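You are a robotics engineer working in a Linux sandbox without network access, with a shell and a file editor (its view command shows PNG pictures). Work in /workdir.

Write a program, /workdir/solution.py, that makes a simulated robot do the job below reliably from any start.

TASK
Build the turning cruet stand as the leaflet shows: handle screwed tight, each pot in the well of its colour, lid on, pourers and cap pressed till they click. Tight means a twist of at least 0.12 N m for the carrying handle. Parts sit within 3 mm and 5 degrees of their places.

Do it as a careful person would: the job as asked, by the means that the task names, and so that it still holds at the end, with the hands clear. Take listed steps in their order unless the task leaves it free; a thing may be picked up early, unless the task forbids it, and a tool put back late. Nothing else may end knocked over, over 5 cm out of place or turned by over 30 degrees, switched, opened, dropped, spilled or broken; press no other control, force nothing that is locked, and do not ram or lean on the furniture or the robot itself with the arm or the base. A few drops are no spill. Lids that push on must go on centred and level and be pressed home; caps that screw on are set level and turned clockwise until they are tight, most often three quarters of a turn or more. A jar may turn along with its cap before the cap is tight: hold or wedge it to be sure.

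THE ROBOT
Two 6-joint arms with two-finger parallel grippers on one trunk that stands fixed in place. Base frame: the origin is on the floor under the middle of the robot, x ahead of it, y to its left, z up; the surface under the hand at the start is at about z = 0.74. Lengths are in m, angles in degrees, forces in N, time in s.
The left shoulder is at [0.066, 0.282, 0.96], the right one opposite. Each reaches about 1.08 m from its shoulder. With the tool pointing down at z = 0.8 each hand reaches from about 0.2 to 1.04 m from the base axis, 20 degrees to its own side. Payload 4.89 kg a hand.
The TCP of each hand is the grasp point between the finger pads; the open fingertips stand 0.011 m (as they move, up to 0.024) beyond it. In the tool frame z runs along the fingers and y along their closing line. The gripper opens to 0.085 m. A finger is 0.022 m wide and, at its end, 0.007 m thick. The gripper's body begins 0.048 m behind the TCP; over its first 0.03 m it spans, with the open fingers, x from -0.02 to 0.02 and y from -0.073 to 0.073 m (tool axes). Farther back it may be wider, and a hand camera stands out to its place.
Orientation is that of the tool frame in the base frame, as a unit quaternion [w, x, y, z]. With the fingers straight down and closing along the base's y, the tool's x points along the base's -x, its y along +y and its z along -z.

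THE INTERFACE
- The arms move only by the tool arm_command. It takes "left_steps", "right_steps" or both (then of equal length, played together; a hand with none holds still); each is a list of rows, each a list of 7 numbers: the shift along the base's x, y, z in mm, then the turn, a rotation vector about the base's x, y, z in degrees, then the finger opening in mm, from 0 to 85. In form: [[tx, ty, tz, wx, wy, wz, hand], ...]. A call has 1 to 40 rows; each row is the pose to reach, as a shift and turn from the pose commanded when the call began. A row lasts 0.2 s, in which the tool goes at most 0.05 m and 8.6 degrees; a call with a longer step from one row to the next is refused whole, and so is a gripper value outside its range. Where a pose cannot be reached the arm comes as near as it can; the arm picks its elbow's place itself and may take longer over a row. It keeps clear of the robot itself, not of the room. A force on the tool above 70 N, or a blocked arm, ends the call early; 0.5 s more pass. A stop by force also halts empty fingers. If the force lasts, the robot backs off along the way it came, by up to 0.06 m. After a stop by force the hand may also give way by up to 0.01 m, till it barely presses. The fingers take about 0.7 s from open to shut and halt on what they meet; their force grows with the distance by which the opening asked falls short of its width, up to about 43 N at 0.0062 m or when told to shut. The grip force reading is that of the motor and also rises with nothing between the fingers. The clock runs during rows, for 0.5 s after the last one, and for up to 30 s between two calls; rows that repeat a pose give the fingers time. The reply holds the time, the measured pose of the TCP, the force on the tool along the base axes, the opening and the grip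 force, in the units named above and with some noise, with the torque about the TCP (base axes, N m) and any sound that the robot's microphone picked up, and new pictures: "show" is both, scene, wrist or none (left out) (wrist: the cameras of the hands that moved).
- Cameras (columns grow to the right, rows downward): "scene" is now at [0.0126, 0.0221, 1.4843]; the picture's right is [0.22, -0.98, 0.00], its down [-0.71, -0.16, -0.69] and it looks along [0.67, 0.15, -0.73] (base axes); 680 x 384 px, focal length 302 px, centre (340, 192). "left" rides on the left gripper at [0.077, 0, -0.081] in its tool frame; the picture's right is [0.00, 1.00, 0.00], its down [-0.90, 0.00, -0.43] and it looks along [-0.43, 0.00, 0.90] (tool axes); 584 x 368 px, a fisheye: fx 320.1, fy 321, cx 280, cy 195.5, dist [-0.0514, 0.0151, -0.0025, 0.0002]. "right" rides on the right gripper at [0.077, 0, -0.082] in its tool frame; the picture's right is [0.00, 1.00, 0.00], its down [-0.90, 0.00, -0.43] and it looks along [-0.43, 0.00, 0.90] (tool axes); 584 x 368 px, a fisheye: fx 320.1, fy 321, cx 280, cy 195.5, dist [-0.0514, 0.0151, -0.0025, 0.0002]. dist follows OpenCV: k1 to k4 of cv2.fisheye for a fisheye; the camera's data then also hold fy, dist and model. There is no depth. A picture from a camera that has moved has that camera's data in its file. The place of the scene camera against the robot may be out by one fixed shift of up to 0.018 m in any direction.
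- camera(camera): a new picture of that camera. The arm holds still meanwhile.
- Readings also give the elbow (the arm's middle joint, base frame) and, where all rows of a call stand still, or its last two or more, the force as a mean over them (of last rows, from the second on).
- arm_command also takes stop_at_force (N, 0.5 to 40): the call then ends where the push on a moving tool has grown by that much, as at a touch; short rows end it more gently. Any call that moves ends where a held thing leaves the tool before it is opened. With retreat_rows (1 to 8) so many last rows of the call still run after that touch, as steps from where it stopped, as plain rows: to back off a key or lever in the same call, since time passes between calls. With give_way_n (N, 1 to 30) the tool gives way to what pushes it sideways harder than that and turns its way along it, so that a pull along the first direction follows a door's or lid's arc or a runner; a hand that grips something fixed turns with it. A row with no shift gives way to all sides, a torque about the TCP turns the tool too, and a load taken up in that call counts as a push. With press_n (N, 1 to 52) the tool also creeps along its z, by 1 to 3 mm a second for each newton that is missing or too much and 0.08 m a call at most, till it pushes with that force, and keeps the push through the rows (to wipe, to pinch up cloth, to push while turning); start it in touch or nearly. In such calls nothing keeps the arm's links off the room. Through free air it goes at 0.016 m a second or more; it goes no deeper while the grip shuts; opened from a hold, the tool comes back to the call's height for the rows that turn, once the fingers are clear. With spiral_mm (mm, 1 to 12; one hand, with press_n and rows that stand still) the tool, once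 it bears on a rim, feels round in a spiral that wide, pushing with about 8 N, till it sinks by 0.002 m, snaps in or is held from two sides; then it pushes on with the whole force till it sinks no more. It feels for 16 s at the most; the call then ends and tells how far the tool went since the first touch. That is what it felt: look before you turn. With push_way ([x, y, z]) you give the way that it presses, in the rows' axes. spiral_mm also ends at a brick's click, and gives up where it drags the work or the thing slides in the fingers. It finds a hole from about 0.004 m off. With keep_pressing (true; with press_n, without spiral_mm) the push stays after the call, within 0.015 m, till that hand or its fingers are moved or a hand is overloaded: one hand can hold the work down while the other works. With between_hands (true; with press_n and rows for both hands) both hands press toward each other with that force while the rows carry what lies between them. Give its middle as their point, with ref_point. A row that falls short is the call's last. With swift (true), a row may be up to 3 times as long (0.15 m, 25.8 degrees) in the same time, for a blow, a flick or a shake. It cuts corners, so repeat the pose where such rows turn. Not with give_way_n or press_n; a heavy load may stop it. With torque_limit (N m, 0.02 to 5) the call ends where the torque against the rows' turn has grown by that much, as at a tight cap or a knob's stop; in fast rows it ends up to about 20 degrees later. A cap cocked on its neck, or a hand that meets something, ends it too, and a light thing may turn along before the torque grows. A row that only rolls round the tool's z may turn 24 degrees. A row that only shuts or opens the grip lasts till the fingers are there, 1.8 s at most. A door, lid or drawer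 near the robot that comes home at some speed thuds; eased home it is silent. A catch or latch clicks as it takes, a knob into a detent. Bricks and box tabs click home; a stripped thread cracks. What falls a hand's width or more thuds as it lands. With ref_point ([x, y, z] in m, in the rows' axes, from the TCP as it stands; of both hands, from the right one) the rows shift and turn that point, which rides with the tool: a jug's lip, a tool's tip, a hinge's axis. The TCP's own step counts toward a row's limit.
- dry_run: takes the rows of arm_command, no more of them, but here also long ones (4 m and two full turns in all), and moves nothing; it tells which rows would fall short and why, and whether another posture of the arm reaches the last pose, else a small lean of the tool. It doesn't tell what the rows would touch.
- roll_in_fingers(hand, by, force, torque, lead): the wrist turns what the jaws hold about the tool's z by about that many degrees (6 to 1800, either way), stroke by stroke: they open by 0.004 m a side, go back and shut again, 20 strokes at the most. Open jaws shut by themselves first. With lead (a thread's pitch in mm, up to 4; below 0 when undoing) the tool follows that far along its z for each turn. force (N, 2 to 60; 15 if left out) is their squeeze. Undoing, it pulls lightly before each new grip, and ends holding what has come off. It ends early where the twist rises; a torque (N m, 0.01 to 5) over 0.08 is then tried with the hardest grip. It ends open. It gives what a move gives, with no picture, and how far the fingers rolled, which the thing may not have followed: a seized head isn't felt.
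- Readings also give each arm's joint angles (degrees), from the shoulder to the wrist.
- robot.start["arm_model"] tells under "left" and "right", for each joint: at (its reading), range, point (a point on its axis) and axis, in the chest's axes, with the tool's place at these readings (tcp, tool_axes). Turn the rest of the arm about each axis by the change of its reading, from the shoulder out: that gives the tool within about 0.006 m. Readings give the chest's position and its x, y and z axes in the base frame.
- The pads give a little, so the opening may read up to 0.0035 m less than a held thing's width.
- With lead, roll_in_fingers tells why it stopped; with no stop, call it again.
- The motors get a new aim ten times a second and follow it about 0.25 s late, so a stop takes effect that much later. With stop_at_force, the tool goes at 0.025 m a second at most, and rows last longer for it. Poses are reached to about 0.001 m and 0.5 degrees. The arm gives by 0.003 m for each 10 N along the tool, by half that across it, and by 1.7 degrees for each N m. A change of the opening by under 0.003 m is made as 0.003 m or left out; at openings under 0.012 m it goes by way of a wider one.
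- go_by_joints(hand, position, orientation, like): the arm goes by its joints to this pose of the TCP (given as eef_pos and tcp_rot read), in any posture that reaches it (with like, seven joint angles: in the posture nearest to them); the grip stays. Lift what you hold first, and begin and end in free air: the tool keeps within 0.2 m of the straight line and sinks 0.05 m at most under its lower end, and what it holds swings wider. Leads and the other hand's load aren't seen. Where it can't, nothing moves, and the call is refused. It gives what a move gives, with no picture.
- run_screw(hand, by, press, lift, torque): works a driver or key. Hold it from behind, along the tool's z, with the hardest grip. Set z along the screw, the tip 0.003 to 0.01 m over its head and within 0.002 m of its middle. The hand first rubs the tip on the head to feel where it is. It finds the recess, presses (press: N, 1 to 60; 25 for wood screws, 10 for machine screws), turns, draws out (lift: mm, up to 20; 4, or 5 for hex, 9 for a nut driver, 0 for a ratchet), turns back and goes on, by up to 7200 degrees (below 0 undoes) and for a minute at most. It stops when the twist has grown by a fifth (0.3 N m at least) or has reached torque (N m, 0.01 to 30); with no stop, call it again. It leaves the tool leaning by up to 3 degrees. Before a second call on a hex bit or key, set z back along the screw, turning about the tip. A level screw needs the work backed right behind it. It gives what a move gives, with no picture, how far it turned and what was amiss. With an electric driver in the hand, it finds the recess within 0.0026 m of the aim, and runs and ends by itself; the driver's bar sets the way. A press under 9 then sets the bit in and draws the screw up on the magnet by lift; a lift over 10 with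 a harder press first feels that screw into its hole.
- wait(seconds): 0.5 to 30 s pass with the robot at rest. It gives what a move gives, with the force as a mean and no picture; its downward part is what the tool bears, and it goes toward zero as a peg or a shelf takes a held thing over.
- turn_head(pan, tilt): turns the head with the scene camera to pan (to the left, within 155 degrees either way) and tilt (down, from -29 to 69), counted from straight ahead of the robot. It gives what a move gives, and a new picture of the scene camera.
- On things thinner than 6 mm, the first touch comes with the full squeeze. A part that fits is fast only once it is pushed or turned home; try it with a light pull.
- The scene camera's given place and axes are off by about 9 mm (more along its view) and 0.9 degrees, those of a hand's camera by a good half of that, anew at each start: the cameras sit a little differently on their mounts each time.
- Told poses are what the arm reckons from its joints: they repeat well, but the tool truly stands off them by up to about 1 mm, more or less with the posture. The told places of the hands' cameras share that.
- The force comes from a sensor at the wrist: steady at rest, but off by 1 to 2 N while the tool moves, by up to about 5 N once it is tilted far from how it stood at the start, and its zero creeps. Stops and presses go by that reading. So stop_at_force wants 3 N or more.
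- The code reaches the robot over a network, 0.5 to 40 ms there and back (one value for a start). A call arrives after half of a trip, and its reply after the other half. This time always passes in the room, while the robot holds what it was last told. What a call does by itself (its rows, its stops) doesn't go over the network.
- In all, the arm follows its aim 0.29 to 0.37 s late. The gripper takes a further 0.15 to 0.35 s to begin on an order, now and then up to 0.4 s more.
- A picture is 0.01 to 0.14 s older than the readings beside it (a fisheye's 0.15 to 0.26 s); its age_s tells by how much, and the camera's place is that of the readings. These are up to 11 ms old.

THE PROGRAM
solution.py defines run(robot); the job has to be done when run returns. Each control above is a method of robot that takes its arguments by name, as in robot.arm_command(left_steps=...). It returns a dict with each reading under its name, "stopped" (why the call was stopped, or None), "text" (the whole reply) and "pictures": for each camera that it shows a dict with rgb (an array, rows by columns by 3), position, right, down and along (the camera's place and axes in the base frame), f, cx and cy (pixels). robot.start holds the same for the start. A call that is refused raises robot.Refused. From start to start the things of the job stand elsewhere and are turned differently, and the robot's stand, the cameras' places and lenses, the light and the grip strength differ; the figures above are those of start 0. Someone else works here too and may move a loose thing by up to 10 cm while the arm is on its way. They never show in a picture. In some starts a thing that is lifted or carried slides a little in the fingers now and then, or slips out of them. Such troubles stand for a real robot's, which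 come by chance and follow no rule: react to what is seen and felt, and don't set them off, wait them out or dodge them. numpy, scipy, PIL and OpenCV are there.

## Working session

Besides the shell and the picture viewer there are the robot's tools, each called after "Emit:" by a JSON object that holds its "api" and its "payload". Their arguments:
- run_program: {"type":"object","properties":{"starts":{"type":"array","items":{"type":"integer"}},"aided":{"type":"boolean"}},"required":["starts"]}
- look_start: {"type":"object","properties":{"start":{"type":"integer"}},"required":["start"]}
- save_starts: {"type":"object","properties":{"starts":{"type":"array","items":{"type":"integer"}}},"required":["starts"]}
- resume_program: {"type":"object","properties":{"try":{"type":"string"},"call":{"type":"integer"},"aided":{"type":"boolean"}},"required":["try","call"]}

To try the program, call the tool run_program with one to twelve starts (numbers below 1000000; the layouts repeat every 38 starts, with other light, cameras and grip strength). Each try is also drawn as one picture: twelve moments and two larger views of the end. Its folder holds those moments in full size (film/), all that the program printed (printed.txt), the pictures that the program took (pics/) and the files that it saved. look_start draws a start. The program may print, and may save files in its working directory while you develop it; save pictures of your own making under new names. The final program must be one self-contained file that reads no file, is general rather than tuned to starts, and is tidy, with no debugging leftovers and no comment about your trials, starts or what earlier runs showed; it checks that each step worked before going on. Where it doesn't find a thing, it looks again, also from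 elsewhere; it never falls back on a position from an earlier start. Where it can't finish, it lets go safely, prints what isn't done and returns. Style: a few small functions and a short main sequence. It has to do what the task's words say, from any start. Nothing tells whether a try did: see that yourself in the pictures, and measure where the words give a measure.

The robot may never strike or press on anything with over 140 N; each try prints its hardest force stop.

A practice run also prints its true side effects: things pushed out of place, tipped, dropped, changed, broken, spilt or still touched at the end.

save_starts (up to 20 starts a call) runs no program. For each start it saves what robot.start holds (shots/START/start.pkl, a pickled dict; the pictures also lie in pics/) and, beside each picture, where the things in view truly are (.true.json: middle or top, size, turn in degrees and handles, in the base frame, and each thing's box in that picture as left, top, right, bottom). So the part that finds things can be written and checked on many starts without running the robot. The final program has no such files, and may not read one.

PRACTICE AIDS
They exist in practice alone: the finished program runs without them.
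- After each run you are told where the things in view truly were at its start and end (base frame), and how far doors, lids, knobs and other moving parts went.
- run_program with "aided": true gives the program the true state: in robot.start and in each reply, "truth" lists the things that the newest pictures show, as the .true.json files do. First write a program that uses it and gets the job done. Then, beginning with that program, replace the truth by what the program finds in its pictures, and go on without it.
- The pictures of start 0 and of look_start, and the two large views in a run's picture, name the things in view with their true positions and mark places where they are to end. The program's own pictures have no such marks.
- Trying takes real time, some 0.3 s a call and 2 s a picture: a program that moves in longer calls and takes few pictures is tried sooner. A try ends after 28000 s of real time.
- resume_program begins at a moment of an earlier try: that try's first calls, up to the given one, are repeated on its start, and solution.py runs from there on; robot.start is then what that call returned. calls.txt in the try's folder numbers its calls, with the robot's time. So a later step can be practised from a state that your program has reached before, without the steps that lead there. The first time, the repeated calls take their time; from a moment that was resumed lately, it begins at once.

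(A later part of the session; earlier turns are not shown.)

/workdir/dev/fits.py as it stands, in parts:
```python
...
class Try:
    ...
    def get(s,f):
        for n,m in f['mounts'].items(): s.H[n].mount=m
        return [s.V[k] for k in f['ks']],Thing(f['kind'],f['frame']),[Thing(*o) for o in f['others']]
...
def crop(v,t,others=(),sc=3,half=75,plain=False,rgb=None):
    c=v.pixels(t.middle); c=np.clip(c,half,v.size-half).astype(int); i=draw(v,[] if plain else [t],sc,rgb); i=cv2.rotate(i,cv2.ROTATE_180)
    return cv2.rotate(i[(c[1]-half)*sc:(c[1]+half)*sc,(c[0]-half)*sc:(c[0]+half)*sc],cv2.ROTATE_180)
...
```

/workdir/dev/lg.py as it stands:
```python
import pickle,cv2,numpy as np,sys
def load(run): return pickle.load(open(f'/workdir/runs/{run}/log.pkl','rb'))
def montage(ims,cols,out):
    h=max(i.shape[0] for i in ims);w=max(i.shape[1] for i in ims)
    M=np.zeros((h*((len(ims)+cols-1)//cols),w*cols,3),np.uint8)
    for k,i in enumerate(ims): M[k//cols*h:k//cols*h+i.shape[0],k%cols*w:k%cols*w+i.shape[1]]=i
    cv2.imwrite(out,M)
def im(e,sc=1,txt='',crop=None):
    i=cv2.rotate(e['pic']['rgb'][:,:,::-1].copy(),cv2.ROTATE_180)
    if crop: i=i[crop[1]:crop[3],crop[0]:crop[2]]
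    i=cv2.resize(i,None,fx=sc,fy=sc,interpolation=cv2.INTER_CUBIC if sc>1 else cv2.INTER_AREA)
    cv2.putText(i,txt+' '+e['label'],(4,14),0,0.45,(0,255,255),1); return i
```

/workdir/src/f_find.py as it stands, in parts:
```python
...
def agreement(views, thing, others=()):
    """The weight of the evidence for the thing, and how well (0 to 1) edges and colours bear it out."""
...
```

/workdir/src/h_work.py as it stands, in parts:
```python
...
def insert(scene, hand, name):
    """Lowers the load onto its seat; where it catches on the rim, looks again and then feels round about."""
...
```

```bash
cd /workdir; cat runs/016_start3/trace.txt | cut -c1-260 | head -120
```

```text
stock turntable:[747.2, 576.3, 771.8]/0 err[0.2, 0.3, -0.2]/0 foot:[725.8, 283.9, 792.5]/0 err[-0.2, -0.1, -0.5]/0 soy:[684.9, -63.9, 791.0]/0 err[-0.1, -0.9, 0.0]/0 vinegar:[909.9, -59.1, 762.0]/90 err[-0.1, -0.1, -0.0]/-0 pot:[803.2, 131.6, 773.0]/0 err[0.2,
[22 t86] grasp ring left slant 0 lean 0 open 68.0 w 52.0 tilt None
  track ring 25 True 40 0.63 [571.8, 298.8, 757.0]  err[-0.2, -0.2, -0.0]/0
  feel 26 left 0 err [0.4, -0.1, 0.0] F [0.5, 1.0, 1.3]
  shut gap 51.2 err [0.3, -0.1, 0.1] F [0.7, 1.1, 1.3]
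  load 31 28 0.57 moved [-0.4, 0.2, 0.9] 0.6  err[0.1, -0.2, -1.1]/0
  track foot 31 True 28 0.69 [725.8, 283.7, 792.5]  err[-0.2, -0.3, -0.5]/0
  track foot 31 True 28 0.69 [725.8, 283.7, 792.5]  err[-0.2, -0.3, -0.5]/0
  feel 32 left 3.2 err [0.2, 0.0, 0.0] F [0.9, -0.2, 1.4]
  track ring 35 True 31 0.61 [725.5, 283.7, 777.0]  err[0.5, -0.3, 0.0]/0
[37 t114] grasp turntable left slant 0 lean 0 open 48.0 w 32.0 tilt None
  track turntable 40 True 99 0.37 [747.6, 576.7, 771.8]  err[0.6, 0.7, -0.2]/0
  feel 41 left 0 err [-0.1, 0.1, -0.2] F [0.2, 0.2, 0.3]
  shut gap 30.7 err [-0.1, 0.1, -0.1] F [-0.5, 0.5, 0.6]
  load 46 69 0.36 moved [0.1, 0.3, -0.7] 0.3  err[0.5, -0.4, 0.5]/0
  feel 47 left 4.3 err [0.8, 0.0, 0.0] F [-0.3, 0.8, 0.7]
  track turntable 50 True 125 0.41 [726.5, 283.5, 801.8]  err[0.5, -0.5, -0.2]/0
[52 t142] grasp handle left slant 45 lean 40 open 46.0 w 30.0 tilt 0
  track handle 55 True 15 0.42 [577.9, 465.5, 764.9]  err[-0.1, 0.5, -0.1]/1
[57 t150] grasp handle left slant 45 lean 40 open 46.0 w 30.0 tilt 0
  track handle 60 True 20 0.46 [577.5, 465.3, 764.9]  err[-0.5, 0.3, -0.1]/1
  feel 61 left 0 err [0.9, -0.1, 0.8] F [-0.7, -0.5, 0.1]
  shut gap 30.1 err [0.9, 0.0, 0.8] F [-0.7, -0.3, 0.5]
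  load 66 3 0.27 moved [-5.6, -0.0, 3.3] 13.0  err[5.7, 3.1, 1.9]/12
  feel 67 left 5.2 err [0.6, 0.4, 0.0] F [1.5, 0.4, 2.0]
  track handle 70 False -10 0.09 [604.2, 538.6, 794.0]  err[-28.8, -16.4, 29.0]/-84
  search handle 70 True ([633.4, 554.9, 765.0], 85, ' err[0.4, -0.1, -0.0]/1')
[72 t174] grasp handle left slant 35 lean 50 open 46.0 w 30.0 tilt 0
  track handle 75 True 19 0.45 [633.0, 555.4, 765.0]  err[-0.0, 0.4, -0.0]/1
  feel 76 left 0 err [0.8, 0.4, -0.0] F [-0.5, -0.6, 0.1]
  shut gap 30.1 err [0.8, 0.5, 0.2] F [-0.6, -0.2, 0.4]
  load 81 15 0.36 moved [0.7, -0.1, 1.5] 1.6  err[0.4, 0.0, -0.6]/0
  feel 82 left 3.7 err [1.1, 0.3, 0.0] F [2.4, 1.6, 0.8]
  track handle 85 True 11 0.36 [646.6, 558.0, 794.0]  err[1.6, 1.0, -0.0]/0
[87 t200] grasp handle left slant 0 lean 0 open 46.0 w 30.0 tilt None
  track handle 90 False -6 0.17 [646.6, 558.0, 794.0]  err[1.6, 1.0, -0.0]/0
  search handle 90 True ([652.0, 558.1, 794.5], 14, ' err[7.0, 1.1, 0.5]/14')
[92 t207] grasp handle left slant 14 lean 0 open 46.0 w 30.0 tilt None
  track handle 96 True 9 0.30 [651.5, 557.7, 794.5]  err[6.5, 0.7, 0.5]/14
  feel 97 left 0 err [-0.5, 0.1, -0.4] F [0.0, 0.8, 0.4]
  shut gap 30.1 err [-0.6, 0.1, -0.2] F [0.4, 0.9, 0.8]
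  load 102 31 0.53 moved [5.6, -0.0, -0.2] 15.1  err[0.6, 0.4, -0.6]/-0
  track turntable 102 True 152 0.44 [726.7, 283.8, 801.8]  err[0.7, -0.2, -0.2]/0
  track foot 102 False 0 0.00 [725.8, 283.7, 792.5]  err[-0.2, -0.3, -0.5]/0
  feel 103 left 3.4 err [0.8, 0.1, 0.0] F [3.7, 0.9, -1.2]
  screwed [720.7, 284.3, 910.8] ['time_s: 240.4', 'fingers rolled: 14.0', 'strokes: 2', 'stopped: the twist at the wrist rose to the torque asked for']
  track handle 107 True 16 0.30 [730.0, 282.8, 864.0]  err[4.0, -1.2, -5.0]/0
[109 t244] grasp holder left slant 0 lean 0 open 48.0 w 32.0 tilt None
  track holder 112 True 41 0.48 [712.8, 121.4, 781.5]  err[0.8, 0.4, 0.5]/0
  feel 113 left 0 err [0.0, -0.5, -0.6] F [0.0, 0.8, 0.1]
  shut gap 31.6 err [0.0, -0.5, -0.4] F [0.1, 0.3, 0.2]
  load 118 11 0.31 moved [-0.3, 0.2, 0.6] 0.7  err[-1.1, 0.6, -0.7]/1
  track turntable 118 True 67 0.50 [725.7, 283.7, 801.8]  err[-0.3, -0.3, -0.2]/0
  track turntable 118 True 67 0.50 [725.7, 283.7, 801.8]  err[-0.3, -0.3, -0.2]/0
  feel 119 left 2.8 err [0.2, -0.1, 0.0] F [0.8, 0.2, 1.8]
  track holder 122 True 27 0.38 [754.5, 234.8, 818.6]  err[-0.5, -0.2, 0.6]/0
[124 t270] grasp pot left slant 0 lean 0 open 64.0 w 48.0 tilt None
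  track pot 127 True 43 0.43 [803.0, 132.3, 773.0]  err[0.0, 0.3, -0.0]/0
  feel 128 left 0 err [0.2, 0.1, -0.3] F [-0.1, -0.5, 0.6]
  shut gap 47.7 err [0.2, 0.0, -0.2] F [0.5, -0.6, 0.4]
  load 133 34 0.41 moved [0.4, 0.3, 0.5] 0.1  err[0.5, 0.7, -0.4]/0
  track turntable 133 True 73 0.51 [726.4, 283.9, 801.8]  err[0.4, -0.1, -0.2]/0
  track turntable 133 True 73 0.51 [726.4, 283.9, 801.8]  err[0.4, -0.1, -0.2]/0
  feel 134 left 3.2 err [0.5, -0.2, 0.0] F [0.1, -0.6, 1.1]
  track pot 137 True 42 0.44 [678.8, 254.7, 810.1]  err[-0.2, -0.3, 0.1]/0
[140 t313] grasp vinegar right slant 10 lean 100 open 60.0 w 44.0 tilt 90
  track vinegar 143 True 72 0.81 [910.1, -59.0, 762.0]  err[0.1, 0.0, -0.0]/-0
  feel 144 left 0 err [-0.7, 0.2, 0.4] F [-0.6, 0.4, 0.6]
  shut gap 43.1 err [-0.8, 0.2, 0.5] F [-0.9, 0.6, 0.7]
  load 149 53 0.77 moved [-0.3, 0.0, 0.7] 0.8  err[-0.1, -0.2, 0.4]/-0
  feel 150 left 4.0 err [-0.1, 0.2, 0.0] F [0.2, 0.1, 1.1]
  track vinegar 153 True 71 0.80 [771.6, 93.9, 774.0]  err[-0.4, -0.1, -0.0]/-0
[155 t340] grasp vinegar right slant 50 lean 40 open 60.0 w 44.0 tilt 0
  track vinegar 158 True 68 0.67 [771.7, 93.9, 774.0]  err[-0.3, -0.1, -0.0]/-0
  feel 159 left 0 err [-0.0, -0.0, -0.2] F [1.8, -0.9, 1.1]
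  shut gap 43.1 err [-0.0, -0.1, -0.2] F [1.7, -0.6, 1.3]
  load 164 21 0.49 moved [-0.4, -0.0, 0.3] 0.3  err[0.8, 0.2, -0.3]/0
  feel 165 left 4.0 err [0.4, 0.4, 0.0] F [0.0, 0.1, 2.3]
  track vinegar 168 True 74 0.71 [771.8, 93.6, 791.0]  err[-0.2, -0.4, 0.0]/0
[171 t375] grasp vinegar left slant 0 lean 0 open 60.0 w 44.0 tilt None
  track vinegar 174 True 68 0.66 [771.9, 94.1, 791.0]  err[-0.1, 0.1, -0.0]/0
  feel 175 left 0 err [0.9, -0.5, 0.3] F [0.2, -0.1, 1.2]
  shut gap 43.1 err [0.8, -0.5, 0.5] F [0.3, -0.1, 1.2]
  load 180 34 0.49 moved [0.8, 0.3, 1.3] 0.1  err[0.5, 0.0, -0.6]/0
  track turntable 180 True 61 0.58 [726.8, 283.4, 801.9]  err[0.8, -0.6, -0.1]/0
  track turntable 180 True 61 0.58 [726.8, 283.4, 801.9]  err[0.8, -0.6, -0.1]/0
  feel 181 left 3.2 err [1.0, -0.2, 0.0] F [0.2, -0.4, 1.9]
  track vinegar 184 True 51 0.59 [698.6, 331.6, 828.1]  err[0.6, 0.6, 0.1]/0
[186 t402] grasp soy left slant 0 lean 0 open 60.0 w 44.0 tilt None
  track soy 189 True 29 0.36 [685.0, -62.8, 791.0]  err[-0.0, 0.2, -0.0]/0
  feel 190 left 0 err [0.9, 0.1, 0.1] F [0.3, 0.4, 0.9]
  shut gap 43.7 err [0.6, -0.1, 0.3] F [0.2, 0.2, 0.9]
  load 195 28 0.43 moved [0.6, 0.3, 0.7] 0.1  err[0.3, -0.5, -0.9]/0
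  track turntable 195 True 44 0.53 [725.6, 282.7, 801.9]  err[-0.4, -1.3, -0.1]/0
  track turntable 195 True 43 0.53 [725.6, 282.7, 801.9]  err[-0.4, -1.3, -0.1]/0
  feel 196 left 3.5 err [0.8, -0.1, 0.0] F [0.2, 0.4, 0.8]
  track soy 199 True 22 0.37 [775.1, 311.5, 828.1]  err[0.1, -0.5, 0.1]/0
[202 t450] grasp pourer right slant 0 lean 90 open 41.0 w 25.0 tilt 90
  track pourer 205 True 23 0.53 [862.2, -130.1, 752.5]  err[0.2, -0.1, 0.5]/0
  feel 206 left 0 err [0.3, 0.6, 0.1] F [0.3, 0.0, 1.1]
  shut gap 24.5 err [0.3, 0.7, 0.2] F [0.5, 0.1, 1.2]
  load 211 26 0.54 moved [0.2, 0.0, 0.2] 0.3  err[-0.2, -0.5, -0.2]/0
  feel 212 left 4.0 err [0.0, 0.7, 0.0] F [0.6, 0.5, 1.1]
  track pourer 215 True 27 0.53 [547.2, -80.7, 764.5]  err[0.2, 0.3, 0.5]/0
[217 t476] grasp pourer right slant 40 lean 50 open 41.0 w 25.0 tilt 0
  track pourer 220 True 15 0.43 [547.7, -80.5, 764.5]  err[0.7, 0.5, 0.5]/0
  feel 221 left 0 err [0.3, 0.8, -0.0] F [0.3, 0.2, 0.5]
  shut gap 24.5 err [0.3, 0.9, 0.1] F [0.2, 0.3, 0.5]
  load 226 17 0.42 moved [0.9, 0.0, 1.0] 0.6  err[0.3, 0.2, -0.2]/1
  feel 227 left 4.3 err [0.3, 0.5, 0.0] F [0.0, 1.0, 2.6]
  track pourer 230 True 22 0.47 [548.2, -80.5, 770.0]  err[1.2, -0.5, -0.0]/0
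[233 t507] grasp pourer left slant 0 lean 0 open 41.0 w 25.0 tilt None
  track pourer 236 True 15 0.41 [547.5, -80.4, 770.0]  err[0.5, -0.4, -0.0]/0
  feel 237 left 0 err [0.5, 0.1, -0.2] F [0.6, 0.3, 1.1]
  shut gap 24.8 err [0.5, 0.1, -0.1] F [0.7, 0.4, 1.2]
  load 242 11 0.38 moved [-0.2, 0.2, 1.1] 1.0  err[0.2, -0.7, -1.5]/1
  track turntable 242 True 51 0.45 [726.3, 283.9, 801.9]  err[0.3, -0.1, -0.1]/0
  track vinegar 242 True 50 0.60 [698.6, 331.9, 828.1]  err[0.6, 0.9, 0.1]/0
  feel 243 left 3.8 err [1.0, -0.1, 0.0] F [0.2, -0.8, 1.8]
  call 244 {'press_n': 14} None [] [700.0, 332.7, 892.7] [-2.3, 2.4, 13.8]
```

```bash
cd /workdir; sed -n 120,200p runs/016_start3/trace.txt | cut -c1-220; echo ======; cut -c1-220 runs/016_start12/trace.txt | sed -n 14,110p
```

```text
  call 244 {'press_n': 14} None [] [700.0, 332.7, 892.7] [-2.3, 2.4, 13.8]
  call 245 {'press_n': 22} None ['heard: snap'] [699.7, 333.6, 891.0] [-3.6, 3.8, 20.2]
  track pourer 249 True 35 0.68 [700.1, 332.1, 876.1]  err[0.1, 0.1, 0.1]/0
[252 t545] grasp pourer 2 right slant 40 lean 50 open 41.0 w 25.0 tilt 0
  track pourer 2 255 True 13 0.42 [670.1, 38.2, 764.5]  err[0.1, 0.2, 0.5]/0
  feel 256 left 0 err [0.3, 0.9, -0.0] F [-1.0, 1.2, 0.3]
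  shut gap 24.5 err [-0.5, 0.6, -0.0] F [-1.3, 1.3, 0.2]
  load 261 19 0.46 moved [0.6, 0.0, 0.4] 0.5  err[0.4, -0.6, -0.1]/0
  feel 262 left 4.3 err [-0.4, 0.9, 0.0] F [0.4, 0.7, 1.4]
  track pourer 2 265 True 23 0.47 [567.9, -60.0, 770.0]  err[0.9, -0.0, 0.0]/0
[268 t581] grasp pourer 2 left slant 0 lean 0 open 41.0 w 25.0 tilt None
  track pourer 2 271 True 16 0.43 [567.5, -59.9, 770.0]  err[0.5, 0.1, 0.0]/0
  feel 272 left 0 err [1.4, -0.5, 0.6] F [0.2, 0.8, 1.5]
  shut gap 24.5 err [1.4, -0.5, 0.6] F [0.2, 0.8, 1.8]
  load 277 10 0.36 moved [0.9, 0.2, 1.1] 0.8  err[-0.3, -0.4, -0.3]/1
  track turntable 277 True 7 0.30 [725.7, 283.0, 801.9]  err[-0.3, 0.0, -0.1]/0
  track soy 277 True 14 0.32 [775.8, 309.1, 828.1]  err[-0.2, 0.1, 0.1]/0
  feel 278 left 4.2 err [0.9, -0.2, 0.0] F [-0.6, 0.2, 2.5]
  call 279 {'press_n': 14} None [] [777.4, 309.1, 893.0] [0.6, 0.9, 14.0]
  call 280 {'press_n': 22} None ['heard: snap'] [778.0, 309.6, 891.4] [0.8, 1.4, 21.5]
  track pourer 2 284 True 20 0.49 [775.7, 307.9, 876.1]  err[0.7, -0.1, 0.1]/0
[286 t613] grasp lid left slant 0 lean 0 open 32.0 w 16.0 tilt None
  track lid 289 True 49 0.65 [572.3, 220.1, 767.0]  err[0.3, 0.1, 0.0]/0
  feel 290 left 0 err [0.4, 0.3, 0.3] F [-0.3, -0.4, 1.6]
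  shut gap 16.1 err [0.4, 0.3, 0.2] F [-0.4, -0.6, 1.5]
  load 295 12 0.36 moved [0.6, 0.1, 0.2] 1.8  err[-0.3, 0.1, -0.3]/1
  track turntable 295 True 24 0.36 [725.6, 283.4, 801.9]  err[0.6, 0.4, -0.1]/0
  track pot 295 True 14 0.40 [674.6, 256.0, 810.1]  err[-1.4, -1.0, 0.1]/0
  feel 296 left 4.4 err [0.0, 0.4, 0.0] F [0.1, 0.4, -0.1]
  track lid 299 True 43 0.61 [674.9, 256.8, 839.1]  err[-0.1, -0.2, 0.1]/0
[301 t639] grasp cap left slant 40 lean 140 open 50.0 w 34.0 tilt 90
  track cap 304 True 30 0.53 [905.4, 212.6, 749.5]  err[0.4, 0.6, 0.5]/-0
  feel 305 left 0 err [0.2, 0.5, -0.1] F [1.2, 0.9, 2.4]
  shut gap 32.9 err [0.3, 0.4, 0.1] F [1.1, 0.8, 2.6]
!! TROUBLE the cap does not lie in the fingers as it should
!! TROUBLE the cap does not lie in the fingers as it should
======
  shut gap 31.6 err [0.4, -0.3, 0.5] F [-0.2, -0.2, -0.3]
  load 46 68 0.39 moved [0.4, 0.2, 0.0] 0.1  err[0.6, 0.1, 0.8]/0
  feel 47 left 4.4 err [0.4, 0.3, 0.0] F [-0.1, -0.4, 0.2]
  track turntable 50 True 124 0.43 [747.8, 90.1, 801.8]  err[0.8, 0.1, -0.2]/0
[53 t151] grasp handle right slant 45 lean 40 open 46.0 w 30.0 tilt 0
!! TROUBLE there is no free way for the right hand
stock turntable:[746.9, 89.8, 801.9]/0 err[-0.1, -0.2, -0.1]/0 foot:[747.1, 89.7, 792.5]/0 err[1.1, -0.3, -0.5]/0 soy:[932.1, -75.3, 762.0]/90 err[-1.9, -0.3, 0.0]/0 vinegar:[657.5, -523.9, 762.0]/90 err[-274.5, -370.9, 
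[73 t208] grasp handle left slant 45 lean 40 open 46.0 w 30.0 tilt 0
  track handle 77 True 37 0.61 [551.2, 296.1, 763.3]  err[1.2, 0.1, -1.7]/1
  feel 78 left 0 err [0.5, 0.2, 0.2] F [0.8, -1.3, -1.4]
  shut gap 30.0 err [0.4, 0.1, 0.2] F [1.1, -1.5, -1.1]
  load 83 11 0.31 moved [-0.6, -0.0, -0.7] 1.0  err[2.2, -0.1, 0.1]/-0
  feel 84 left 3.9 err [1.1, 0.7, 0.0] F [1.2, -1.9, -2.3]
  track handle 87 True 18 0.38 [558.8, 329.0, 794.0]  err[2.8, 0.0, -0.0]/0
[89 t244] grasp handle left slant 0 lean 0 open 46.0 w 30.0 tilt None
  track handle 92 False -10 0.15 [558.8, 329.0, 794.0]  err[2.8, 0.0, -0.0]/0
  search handle 92 True ([563.7, 328.3, 793.3], 13, ' err[7.7, -0.7, -0.7]/13')
[94 t251] grasp handle left slant 13 lean 0 open 46.0 w 30.0 tilt None
  track handle 98 True 18 0.41 [563.6, 328.3, 793.3]  err[7.6, -0.7, -0.7]/13
  feel 99 left 0 err [-0.6, -0.2, 0.5] F [0.2, -1.0, -0.9]
  shut gap 29.6 err [-0.6, -0.2, 0.5] F [0.2, -1.0, -0.8]
  load 104 28 0.50 moved [6.0, 0.5, -0.4] 14.3  err[1.2, 0.4, -1.4]/1
  track turntable 104 True 159 0.51 [747.4, 90.2, 801.9]  err[0.4, 0.2, -0.1]/0
  track foot 104 False 0 0.00 [747.1, 89.7, 792.5]  err[1.1, -0.3, -0.5]/0
  feel 105 left 8.4 err [0.4, -0.3, 0.0] F [-0.5, -1.2, -0.9]
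  load 107 24 0.46 moved [0.7, 0.1, -0.4] 1.2  err[0.5, -0.3, -0.4]/1
  track turntable 107 True 169 0.49 [748.2, 89.6, 801.9]  err[1.2, -0.4, -0.1]/0
  track foot 107 True 8 0.62 [746.5, 89.4, 792.5]  err[0.5, -0.6, -0.5]/0
  feel 108 left 7.7 err [0.1, -0.3, 0.0] F [0.2, -0.6, -2.0]
  feel 110 left 7.9 err [0.4, -0.3, 0.0] F [0.0, -1.3, -1.9]
  feel 112 left 9.5 err [0.2, -0.6, 0.0] F [0.4, -1.3, -0.5]
  load 114 26 0.48 moved [0.6, 0.1, -0.1] 1.9  err[1.3, 0.2, -0.9]/1
  track turntable 114 True 164 0.49 [747.9, 89.7, 801.9]  err[0.9, -0.3, -0.1]/0
  track foot 114 True 4 0.30 [746.9, 90.9, 792.5]  err[0.9, 0.9, -0.5]/0
  feel 115 left 3.7 err [-0.4, -2.3, 0.0] F [1.0, -6.0, -2.9]
  screwed [741.9, 91.8, 910.2] ['time_s: 299.8', 'fingers rolled: 12.0', 'strokes: 2', 'stopped: the twist at the wrist rose to the torque asked for']
  track handle 119 True 25 0.45 [751.0, 87.7, 864.0]  err[5.0, -2.3, -5.0]/0
!! TROUBLE the handle is not on its seat
stock turntable:[746.5, 89.9, 802.0]/0 err[-0.5, -0.1, -0.0]/0 foot:[746.9, 90.9, 792.5]/0 err[0.9, 0.9, -0.5]/0 soy:[931.5, -75.2, 762.0]/90 err[-2.5, -0.2, 0.0]/0 vinegar:[657.4, -523.4, 762.0]/90 err[-274.6, -370.4, -
[140 t358] grasp handle left slant 0 lean 0 open 46.0 w 30.0 tilt None
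  track handle 143 True 20 0.40 [748.8, 89.0, 864.0]  err[2.8, -1.0, -5.0]/0
  feel 144 left 0 err [0.4, -0.5, -0.2] F [0.2, -0.9, -0.2]
  shut gap 29.6 err [0.5, -0.2, -0.0] F [0.8, 0.9, 0.3]
  load 149 18 0.44 moved [1.1, 0.1, -1.8] 1.1  err[2.1, -0.8, -3.6]/1
  track turntable 149 False -99 0.13 [746.5, 89.9, 802.0]  err[1.5, -2.1, -25.0]/0
  search turntable 149 True ([745.9, 91.6, 826.1], 1, ' err[0.9, -0.4, -0.9]/1')
  track foot 149 False 0 0.00 [746.2, 91.3, 816.8]  err[2.2, -0.7, -1.2]/1
  load 153 18 0.43 moved [0.4, 0.1, -0.4] 0.1  err[2.0, -0.2, -3.1]/-0
  track turntable 153 False -117 0.12 [745.9, 91.6, 826.1]  err[-1.1, 0.6, -23.9]/0
  search turntable 153 False False
!! TROUBLE the stand is not to be seen
!! TROUBLE the left arm fell short
```

```bash
cd /workdir/dev; cat > /tmp/h1.py <<'E'
import sys; sys.path.insert(0,'/workdir/dev')
from fits import *
ims=[]
for run,k in (('016_start3',90),('016_start12',92),('016_start3',66),('016_start3',107)):
    T=Try(run); f=[f for f in T.fits if f['ks']==[k] and f['kind']=='handle'][0]; V,t,o=T.get(f); v=V[0]
    g=np.uint8(255*np.clip(v.light/np.percentile(v.light,99),0,1)**(1/2.2))
    print(run,k,f['what'],agreement(V,t,o))
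    ims+=[crop(v,t,plain=True,sc=3,half=80,rgb=g),crop(v,t,sc=3,half=80,rgb=g)]
montage(ims,4,'/tmp/m.png')
E
python /tmp/h1.py
```

```text
016_start3 90 track (np.float64(1.7276164160674532), np.float64(0.2968964537976589))
016_start12 92 track (np.float64(-2.1098323294838828), np.float64(0.2565468484920896))
016_start3 66 load (np.float64(5.986669785880466), np.float64(0.3480903221313602))
016_start3 107 track (np.float64(15.607409149941466), np.float64(0.37497504479414095))
```

View /tmp/m.png

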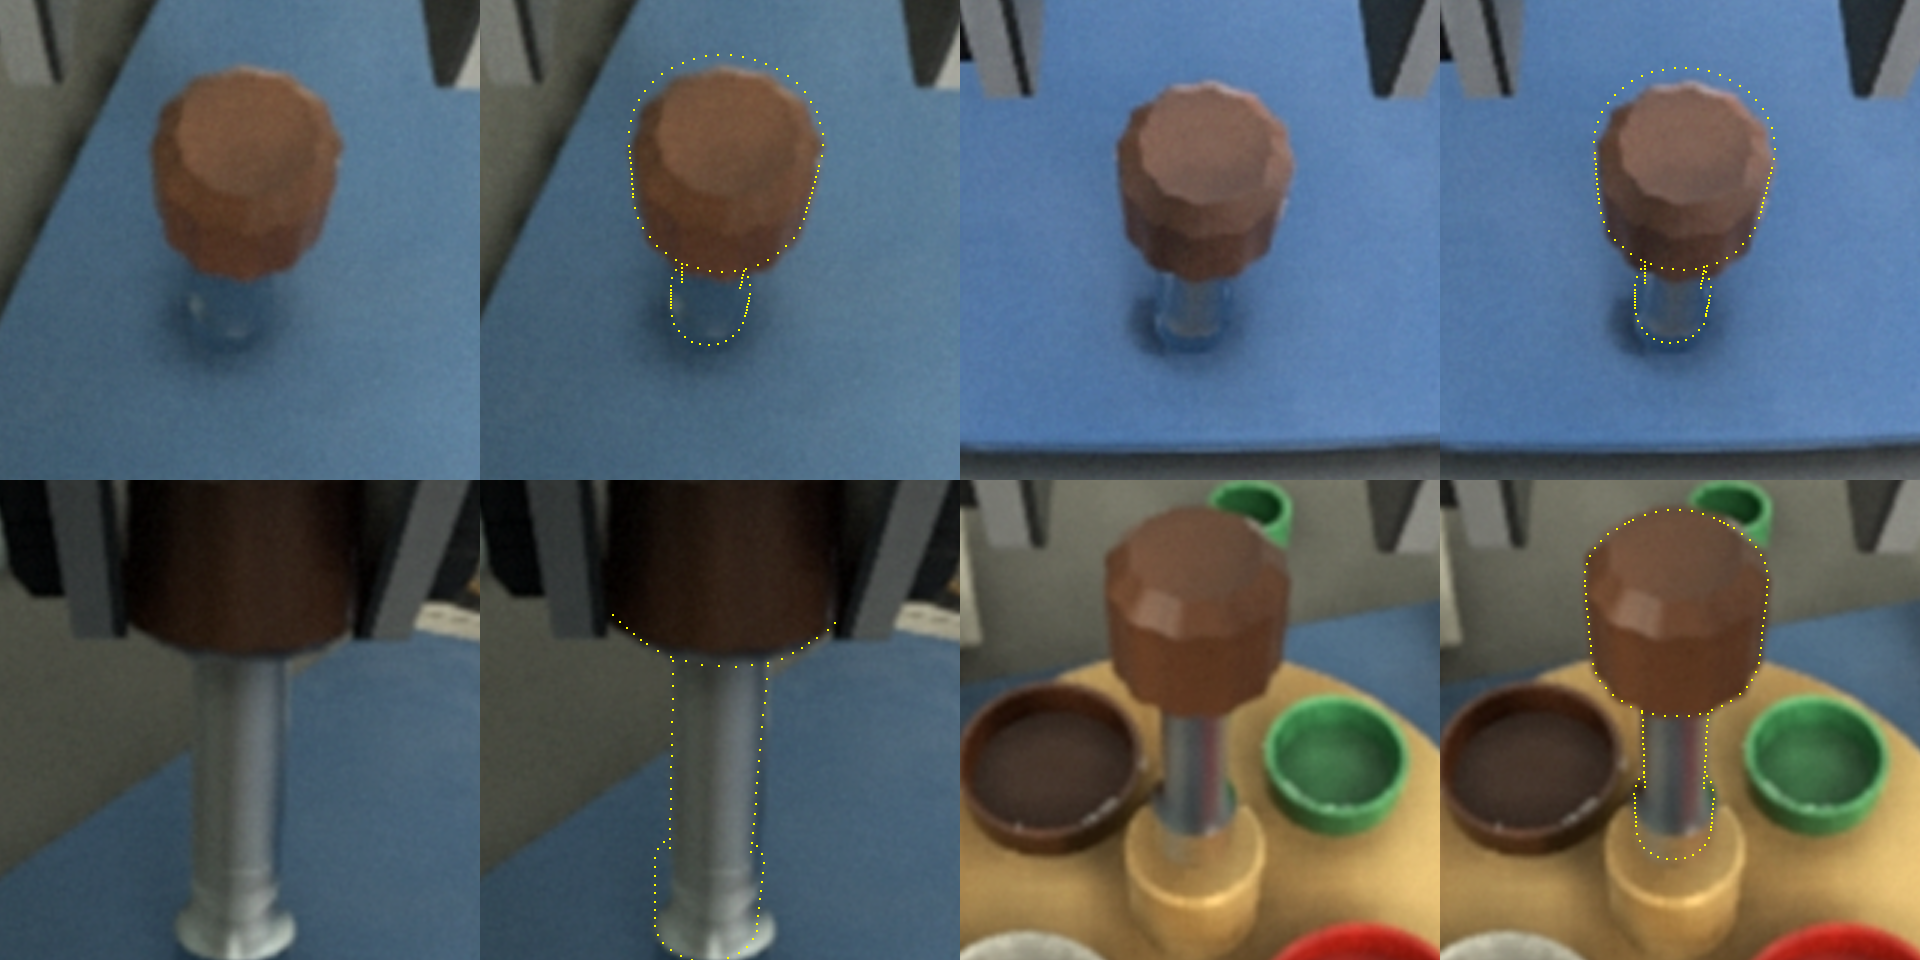

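```bash
cd /workdir/dev; cat bench2.py; cat bench3.py; cat plan1.py; cat ../runs/016_start2/printed.txt; ls ../runs/016_start2
```

```text
"""close views: support and share at true poses and after tracking from displaced ones"""
from fits import *
from collections import defaultdict
def parts(V,t,o):
    e=[find_edges(v,t,1.5,o) for v in V]; miss,w=(np.concatenate([[],*(x[k] for x in e)]) for k in (2,3))
    m=agreement(V,t,o)[1]; s=colour_match(V,t,o)[0]; return m/max(s,1e-3),s,m
def true_of(v,t):
    ts=[x for x in v.truth or [] if NAME.get(x['name'])==t.kind]
    return min(ts,key=lambda x:np.linalg.norm(t.middle-x['centre'])) if ts else None
if __name__=='__main__':
  rng=np.random.default_rng(0); R=defaultdict(list); F=defaultdict(list)
  for run in sys.argv[1:]:
    T=Try(run); seen=set()
    for f in T.fits:
        if len(f['ks'])!=1 or (f['ks'][0],f['kind']) in seen or f['ks'][0]>420: continue
        seen.add((f['ks'][0],f['kind'])); V,t,o=T.get(f); x=true_of(V[0],t)
        if not x or np.linalg.norm(t.middle-x['centre'])>.004 or abs(t.tilt-x['tilt'])>8: continue
        R[t.kind,f['what']=='load'].append((*parts(V,t,o),run[4:],f['ks'][0]))
        if f['what']=='track':
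            S=T.scene(o); d=rng.choice([.012,.02,.035,.06])
            S.parts[t.kind]=Thing(t.kind,shifted(t.frame,d*heading(rng.uniform(0,360))))
            C=CONVINCING; CONVINCING=-1; S.track(V,t.kind); CONVINCING=C; g=S.parts[t.kind]
            if np.linalg.norm(g.middle-t.middle)>.003: F[t.kind].append((*parts(V,g,o),d))
  for key in sorted(R):
    r=sorted(R[key],key=lambda x:x[2]); a=np.array([x[:3] for x in r])
    print(key,len(r),'min',a.min(0).round(2),'med',np.median(a,0).round(2),'worst',[x[3:] for x in r[:2]],'' if key[1] or not F[key[0]] else ('FALSE max',np.array(F[key[0]])[:,:3].max(0).round(2)))
"""in-hand estimates against the truth"""
from bench2 import *
def cases(run):
    T=Try(run); L=load(run); last={}; out=[]; shut=None
    for f in T.fits:
        if f['what']!='load':
            if len(f['ks'])==1: last[f['ks'][0],f['kind']]=f
            continue
        k=f['ks'][0]; V,t,o=T.get(f); v=V[0]; x=true_of(v,t); n=v.hand.name
        ks=max(j for j in range(1,k) if L[j][0]=='arm_command' and L[j][1].get(n+'_steps',[[1]])[0][-1]==0 and L[j-1][1].get(n+'_steps',[[0]])[0][-1]>0)
        kt=max(j for j,kind in last if j<ks and kind==t.kind); v.hand.read(L[ks][2]); prior=inverse(v.hand.tool)@last[kt,t.kind]['frame']
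        if x and k<420: out.append((T,f,prior,x))
    return out
if __name__=='__main__':
  E=defaultdict(list)
  for run in sys.argv[1:]:
    for T,f,prior,x in cases(run):
        V,t,o=T.get(f); v=V[0]; R=v.tool[:3,:3]; row=[]; pads=backed(v.tool,.008-fingertip(v.gap)); lean=angle(prior[:3,2],-Z)
        for nm,slack in (('prior',None),('loose',(3,.3,3,.5,4,5)),('z',(.05,.3,3,.1,.05,5)),('mid',(.15,.3,.15,.1,.2,5))):
            g=Thing(t.kind,v.tool@prior)
            if slack: fit(V,g,slack,o,pads,(4,3,2,1.5,1.2,1.2))
            e=(g.middle-x['centre']+[0,0,.0005*(t.kind=='foot')-.0005*(t.kind in('holder','cap'))])@R*1000; a=agreement(V,g,o)[1]
            E[nm,lean<8].append([*e,g.tilt-x['tilt'],a]); row.append(f'{e[0]:5.1f}{e[1]:5.1f}{e[2]:5.1f} {g.tilt-x["tilt"]:4.1f} {a:.2f}')
        if max(abs(z) for nm in ('prior','z') for z in E[nm,lean<8][-1][:4])>1.6: print(run[4:],f['ks'][0],f'{t.kind:9} {lean:3.0f}',' | '.join(row))
  for k in E: a=np.array(E[k]); print(k,len(a),'rms',np.sqrt(np.mean(a[:,:4]**2,0)).round(2),'median abs',np.median(np.abs(a),0).round(2))
from vis import *
from lay import layout
import time
class FakeRobot:
    start=unpack(load('014_start0')[0][2])
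def scene_of(s,rng):
    T=layout(s); H=[Hand(FakeRobot,n) for n in('left','right')]
    for h in H: h.aim=h.tool=h.home
    S=Scene(H,Thing('board',pose([*T['board']['centre'][:2],TABLE])))
    S.leaflet.frame=pose(np.array(T['leaflet']['centre'])*[1,1,0]+[-.0965,-.21,TABLE] if 'leaflet' in T else S.board.frame[:3,3]+([.2025,.089,0] if s==8 else [.1775,.09,0]))
    for n in PARTS:
        if n not in T: continue
        t=T[n]; k=kind_of(n); c=np.array(t['centre']); b=rng.uniform(0,360)
        if (s,n)==(8,'holder'): b=0
        if 5<t['tilt']<50:
            d=(c-S.board.middle)[:2]/S.board.shape.half; b=(0 if d[0]>0 else 180) if abs(d[0])>abs(d[1]) else 90*np.sign(d[1])
        A=turn(Z,b)@turn(Y,t['tilt']); S.parts[n]=Thing(k,pose(c-A@SHAPES[k].middle,A))
        if t['tilt']>50 or t['tilt']==0: S.parts[n]=S.rested(S.parts[n])
    S.cloth=apply(S.board.frame,list(itertools.product(np.arange(-.13,.1,.004),np.arange(-.59,-.435,.004),[.015])))
    return S
def step(S,n,to_seat):
    g=next(grasps(S,n,to_seat),None)
    if g is None: return ' NOGRASP',None
    h=g.hand; h.load=Thing(kind_of(n),inverse(g.tool)@S.parts[n].frame); h.width=g.width; near=S.parts[n].middle; txt=''
    room=Room(S,n); cr=room.cramp(h,g.tool,gripper_points(g.opening,g.width))
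    if g.tilt is not None or cr>6: txt+=f" {h.name[0].upper()}{angle(g.tool[:3,2],-Z):.0f}/{angle(h.load.axis,-Z):.0f}"+'E'*int(g.width!=HOLDS[kind_of(n)].width)+(f'c{cr}' if cr>6 else '')+{None:'',0:'^'}.get(g.tilt,'_')
    if g.tilt is None:
        old=S.parts.pop(n) if n!='turntable' else None; t=next(seatings(S,h,n),None)
        if t is None: txt+=' NOSEAT'; S.parts[n]=Thing(kind_of(n),pose(S.seat(n)))
        else: S.parts[n]=h.carried(t)
        S.mounted.append(n); S.restack(); h.load=None; return txt,True
    c,t=next(placings(S,room,h,h.load,g.width,g.tilt,free_spots(S,n,near,bool(g.tilt)))); S.parts[n]=h.carried(t); h.load=None
    return txt+'T'*int(S.inside_board(S.parts[n].middle)<0),False
if __name__=='__main__':
  for s in map(int,sys.argv[1:]):
    rng=np.random.default_rng(s); S=scene_of(s,rng); o=[]; t0=time.time()
    if S.parts['foot'].tilt>2 or not fitters(S): o.append('foot'+step(S,'foot',False)[0])
    for n in list(SEATS)[2:]:
        if n in S.parts and np.linalg.norm((S.parts[n].middle-S.parts['foot'].middle)[:2])<.14: o.append('('+n+step(S,n,False)[0]+')')
    for n in SEATS:
        if n not in S.parts: continue
        txt=''
        for k in range(5):
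            t,done=step(S,n,True); txt+=t
            if done is None:
                nb=min((m for m in S.parts if m not in (n,'foot',*S.mounted)),key=lambda m:np.linalg.norm(S.parts[m].middle-S.parts[n].middle),default=None)
                if nb: txt+='['+nb+step(S,nb,False)[0]+']'
            if done: break
        else: txt+=' LOOP'
        if txt.count(' ')>1 or 'c' in txt or 'T' in txt or 'N' in txt: o.append(n+txt)
    print(s,f'{time.time()-t0:.0f}s',' | '.join(o),flush=True)
turntable: a part slipped out of the fingers
turntable: a part slipped out of the fingers
The cruet stand is built.
calls 370 cpu 91
calls.txt
film
film.png
fits.pkl
log.pkl
pics
printed.txt
solution.py
trace.txt
```

```bash
cd /workdir/dev; python bench3.py 016_start{2,3,6,12} | tail -32; python - <<'E'
import sys; sys.path.insert(0,'/workdir/dev')
from lg import *
L=load('016_start6')
for k,(n,kw,d) in enumerate(L):
    if n=='roll_in_fingers': print(k,kw,{a:b for a,b in d.items() if not a.startswith(('left','right','chest','head','text','truth'))}, d['left_finger_gap'],d['right_finger_gap'])
E
```

```text
start2 32 ring        0   0.1 -0.3 -0.1 -1.8 0.49 |  -0.7 -0.2  1.6 -0.1 0.59 |   0.1 -0.1  0.5 -1.8 0.57 |   0.1 -0.2 -0.1 -1.8 0.50
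start2 89 holder     50   1.1 -0.4 -0.4 -2.9 0.39 |  -0.1 -0.1  1.2 -0.6 0.58 |   1.1 -0.2  0.6 -3.0 0.47 |   1.1 -0.3 -0.4 -2.8 0.40
start2 329 lid        40   0.4 -1.5  0.1 -1.8 0.19 |  -0.3 -1.1  0.7 -0.7 0.25 |   0.5 -1.2 -0.3 -1.0 0.23 |   0.5 -1.1  0.0 -0.9 0.23
start3 102 handle      0  -6.7  0.1  0.8 -14.9 0.30 |  -8.0  0.2  2.3 -13.9 0.40 |  -6.7  0.2  0.7 -14.9 0.31 |  -6.7  0.2  0.8 -14.9 0.31
start6 168 pot         0  -2.1 -0.9 -0.1  0.1 0.31 |  -1.7 -0.4 -0.3  0.2 0.42 |  -2.1 -0.4  0.0  0.1 0.42 |  -2.0 -0.4 -0.1  0.1 0.42
start6 298 lid         1  -1.9  0.1 -0.3  0.2 0.26 |  -0.9  0.3 -0.7  1.4 0.39 |  -1.9  0.2  1.0  0.2 0.32 |  -1.9  0.2 -0.3  0.2 0.27
start6 314 lid         0  -1.0  0.3  0.5 -0.7 0.35 |  -0.4  0.4  0.3  1.1 0.41 |  -1.0  0.4  1.6 -0.7 0.38 |  -1.0  0.4  0.5 -0.7 0.35
start12 83 handle     40  -1.5 -0.3  1.8 -0.7 0.31 |  -1.8 -0.2  1.4 -0.1 0.40 |  -1.5 -0.2  1.2 -0.6 0.37 |  -1.6 -0.2  1.8 -0.6 0.32
start12 104 handle      0  -7.3  0.6  2.4 -12.6 0.31 |  -7.8  0.7  2.7 -12.2 0.42 |  -7.3  0.6  1.7 -12.6 0.39 |  -7.3  0.6  2.4 -12.6 0.32
start12 107 handle      0  -7.5 -0.4  2.0 14.4 0.25 |  -8.0 -0.3  1.9 13.8 0.37 |  -7.5 -0.3  1.0 14.4 0.34 |  -7.5 -0.3  2.0 14.4 0.26
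start12 114 handle      0  -8.5  0.3  2.7 14.5 0.26 |  -9.6  0.4  3.1 14.2 0.39 |  -8.5  0.4  1.8 14.5 0.33 |  -8.5  0.4  2.7 14.5 0.25
start12 149 handle      0  -2.7 -0.3  5.4  0.2 0.31 |  -2.1 -0.2  3.5  0.9 0.59 |  -2.7 -0.3  3.6  0.2 0.57 |  -2.7 -0.3  5.4  0.2 0.32
start12 153 handle      0  -2.9  0.2  5.3 -0.4 0.30 |  -2.3  0.3  3.5 -0.4 0.57 |  -2.9  0.2  3.5 -0.4 0.56 |  -2.9  0.2  5.3 -0.4 0.30
('prior', np.True_) 43 rms [2.46 0.44 1.38 4.33] median abs [0.41 0.3  0.32 0.22 0.4 ]
('loose', np.True_) 43 rms [2.7  0.38 1.44 4.17] median abs [0.5  0.3  0.83 0.38 0.48]
('z', np.True_) 43 rms [2.46 0.37 1.13 4.33] median abs [0.41 0.29 0.72 0.21 0.48]
('mid', np.True_) 43 rms [2.46 0.38 1.38 4.34] median abs [0.42 0.3  0.36 0.24 0.46]
('prior', np.False_) 20 rms [0.8  0.68 0.65 0.89] median abs [0.49 0.36 0.3  0.45 0.42]
('loose', np.False_) 20 rms [0.92 0.55 0.84 0.64] median abs [0.47 0.31 0.62 0.47 0.53]
('z', np.False_) 20 rms [0.8  0.56 0.63 0.83] median abs [0.49 0.32 0.46 0.5  0.5 ]
('mid', np.False_) 20 rms [0.8  0.56 0.65 0.79] median abs [0.48 0.3  0.32 0.48 0.49]
110 {'hand': 'left', 'by': 720, 'force': 25, 'torque': 0.2, 'lead': 1.25} {'stopped': None, 'time_s': 312.5, 'fingers rolled': 720.0, 'strokes': 6, 'pictures': {}} 0.0445 0.0412
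111 {'hand': 'left', 'by': 720, 'force': 25, 'torque': 0.2, 'lead': 1.25} {'stopped': 'the twist at the wrist rose to the torque asked for', 'time_s': 375.1, 'fingers rolled': 700.0, 'strokes': 7, 'pictures': {}} 0.0445 0.0412
```

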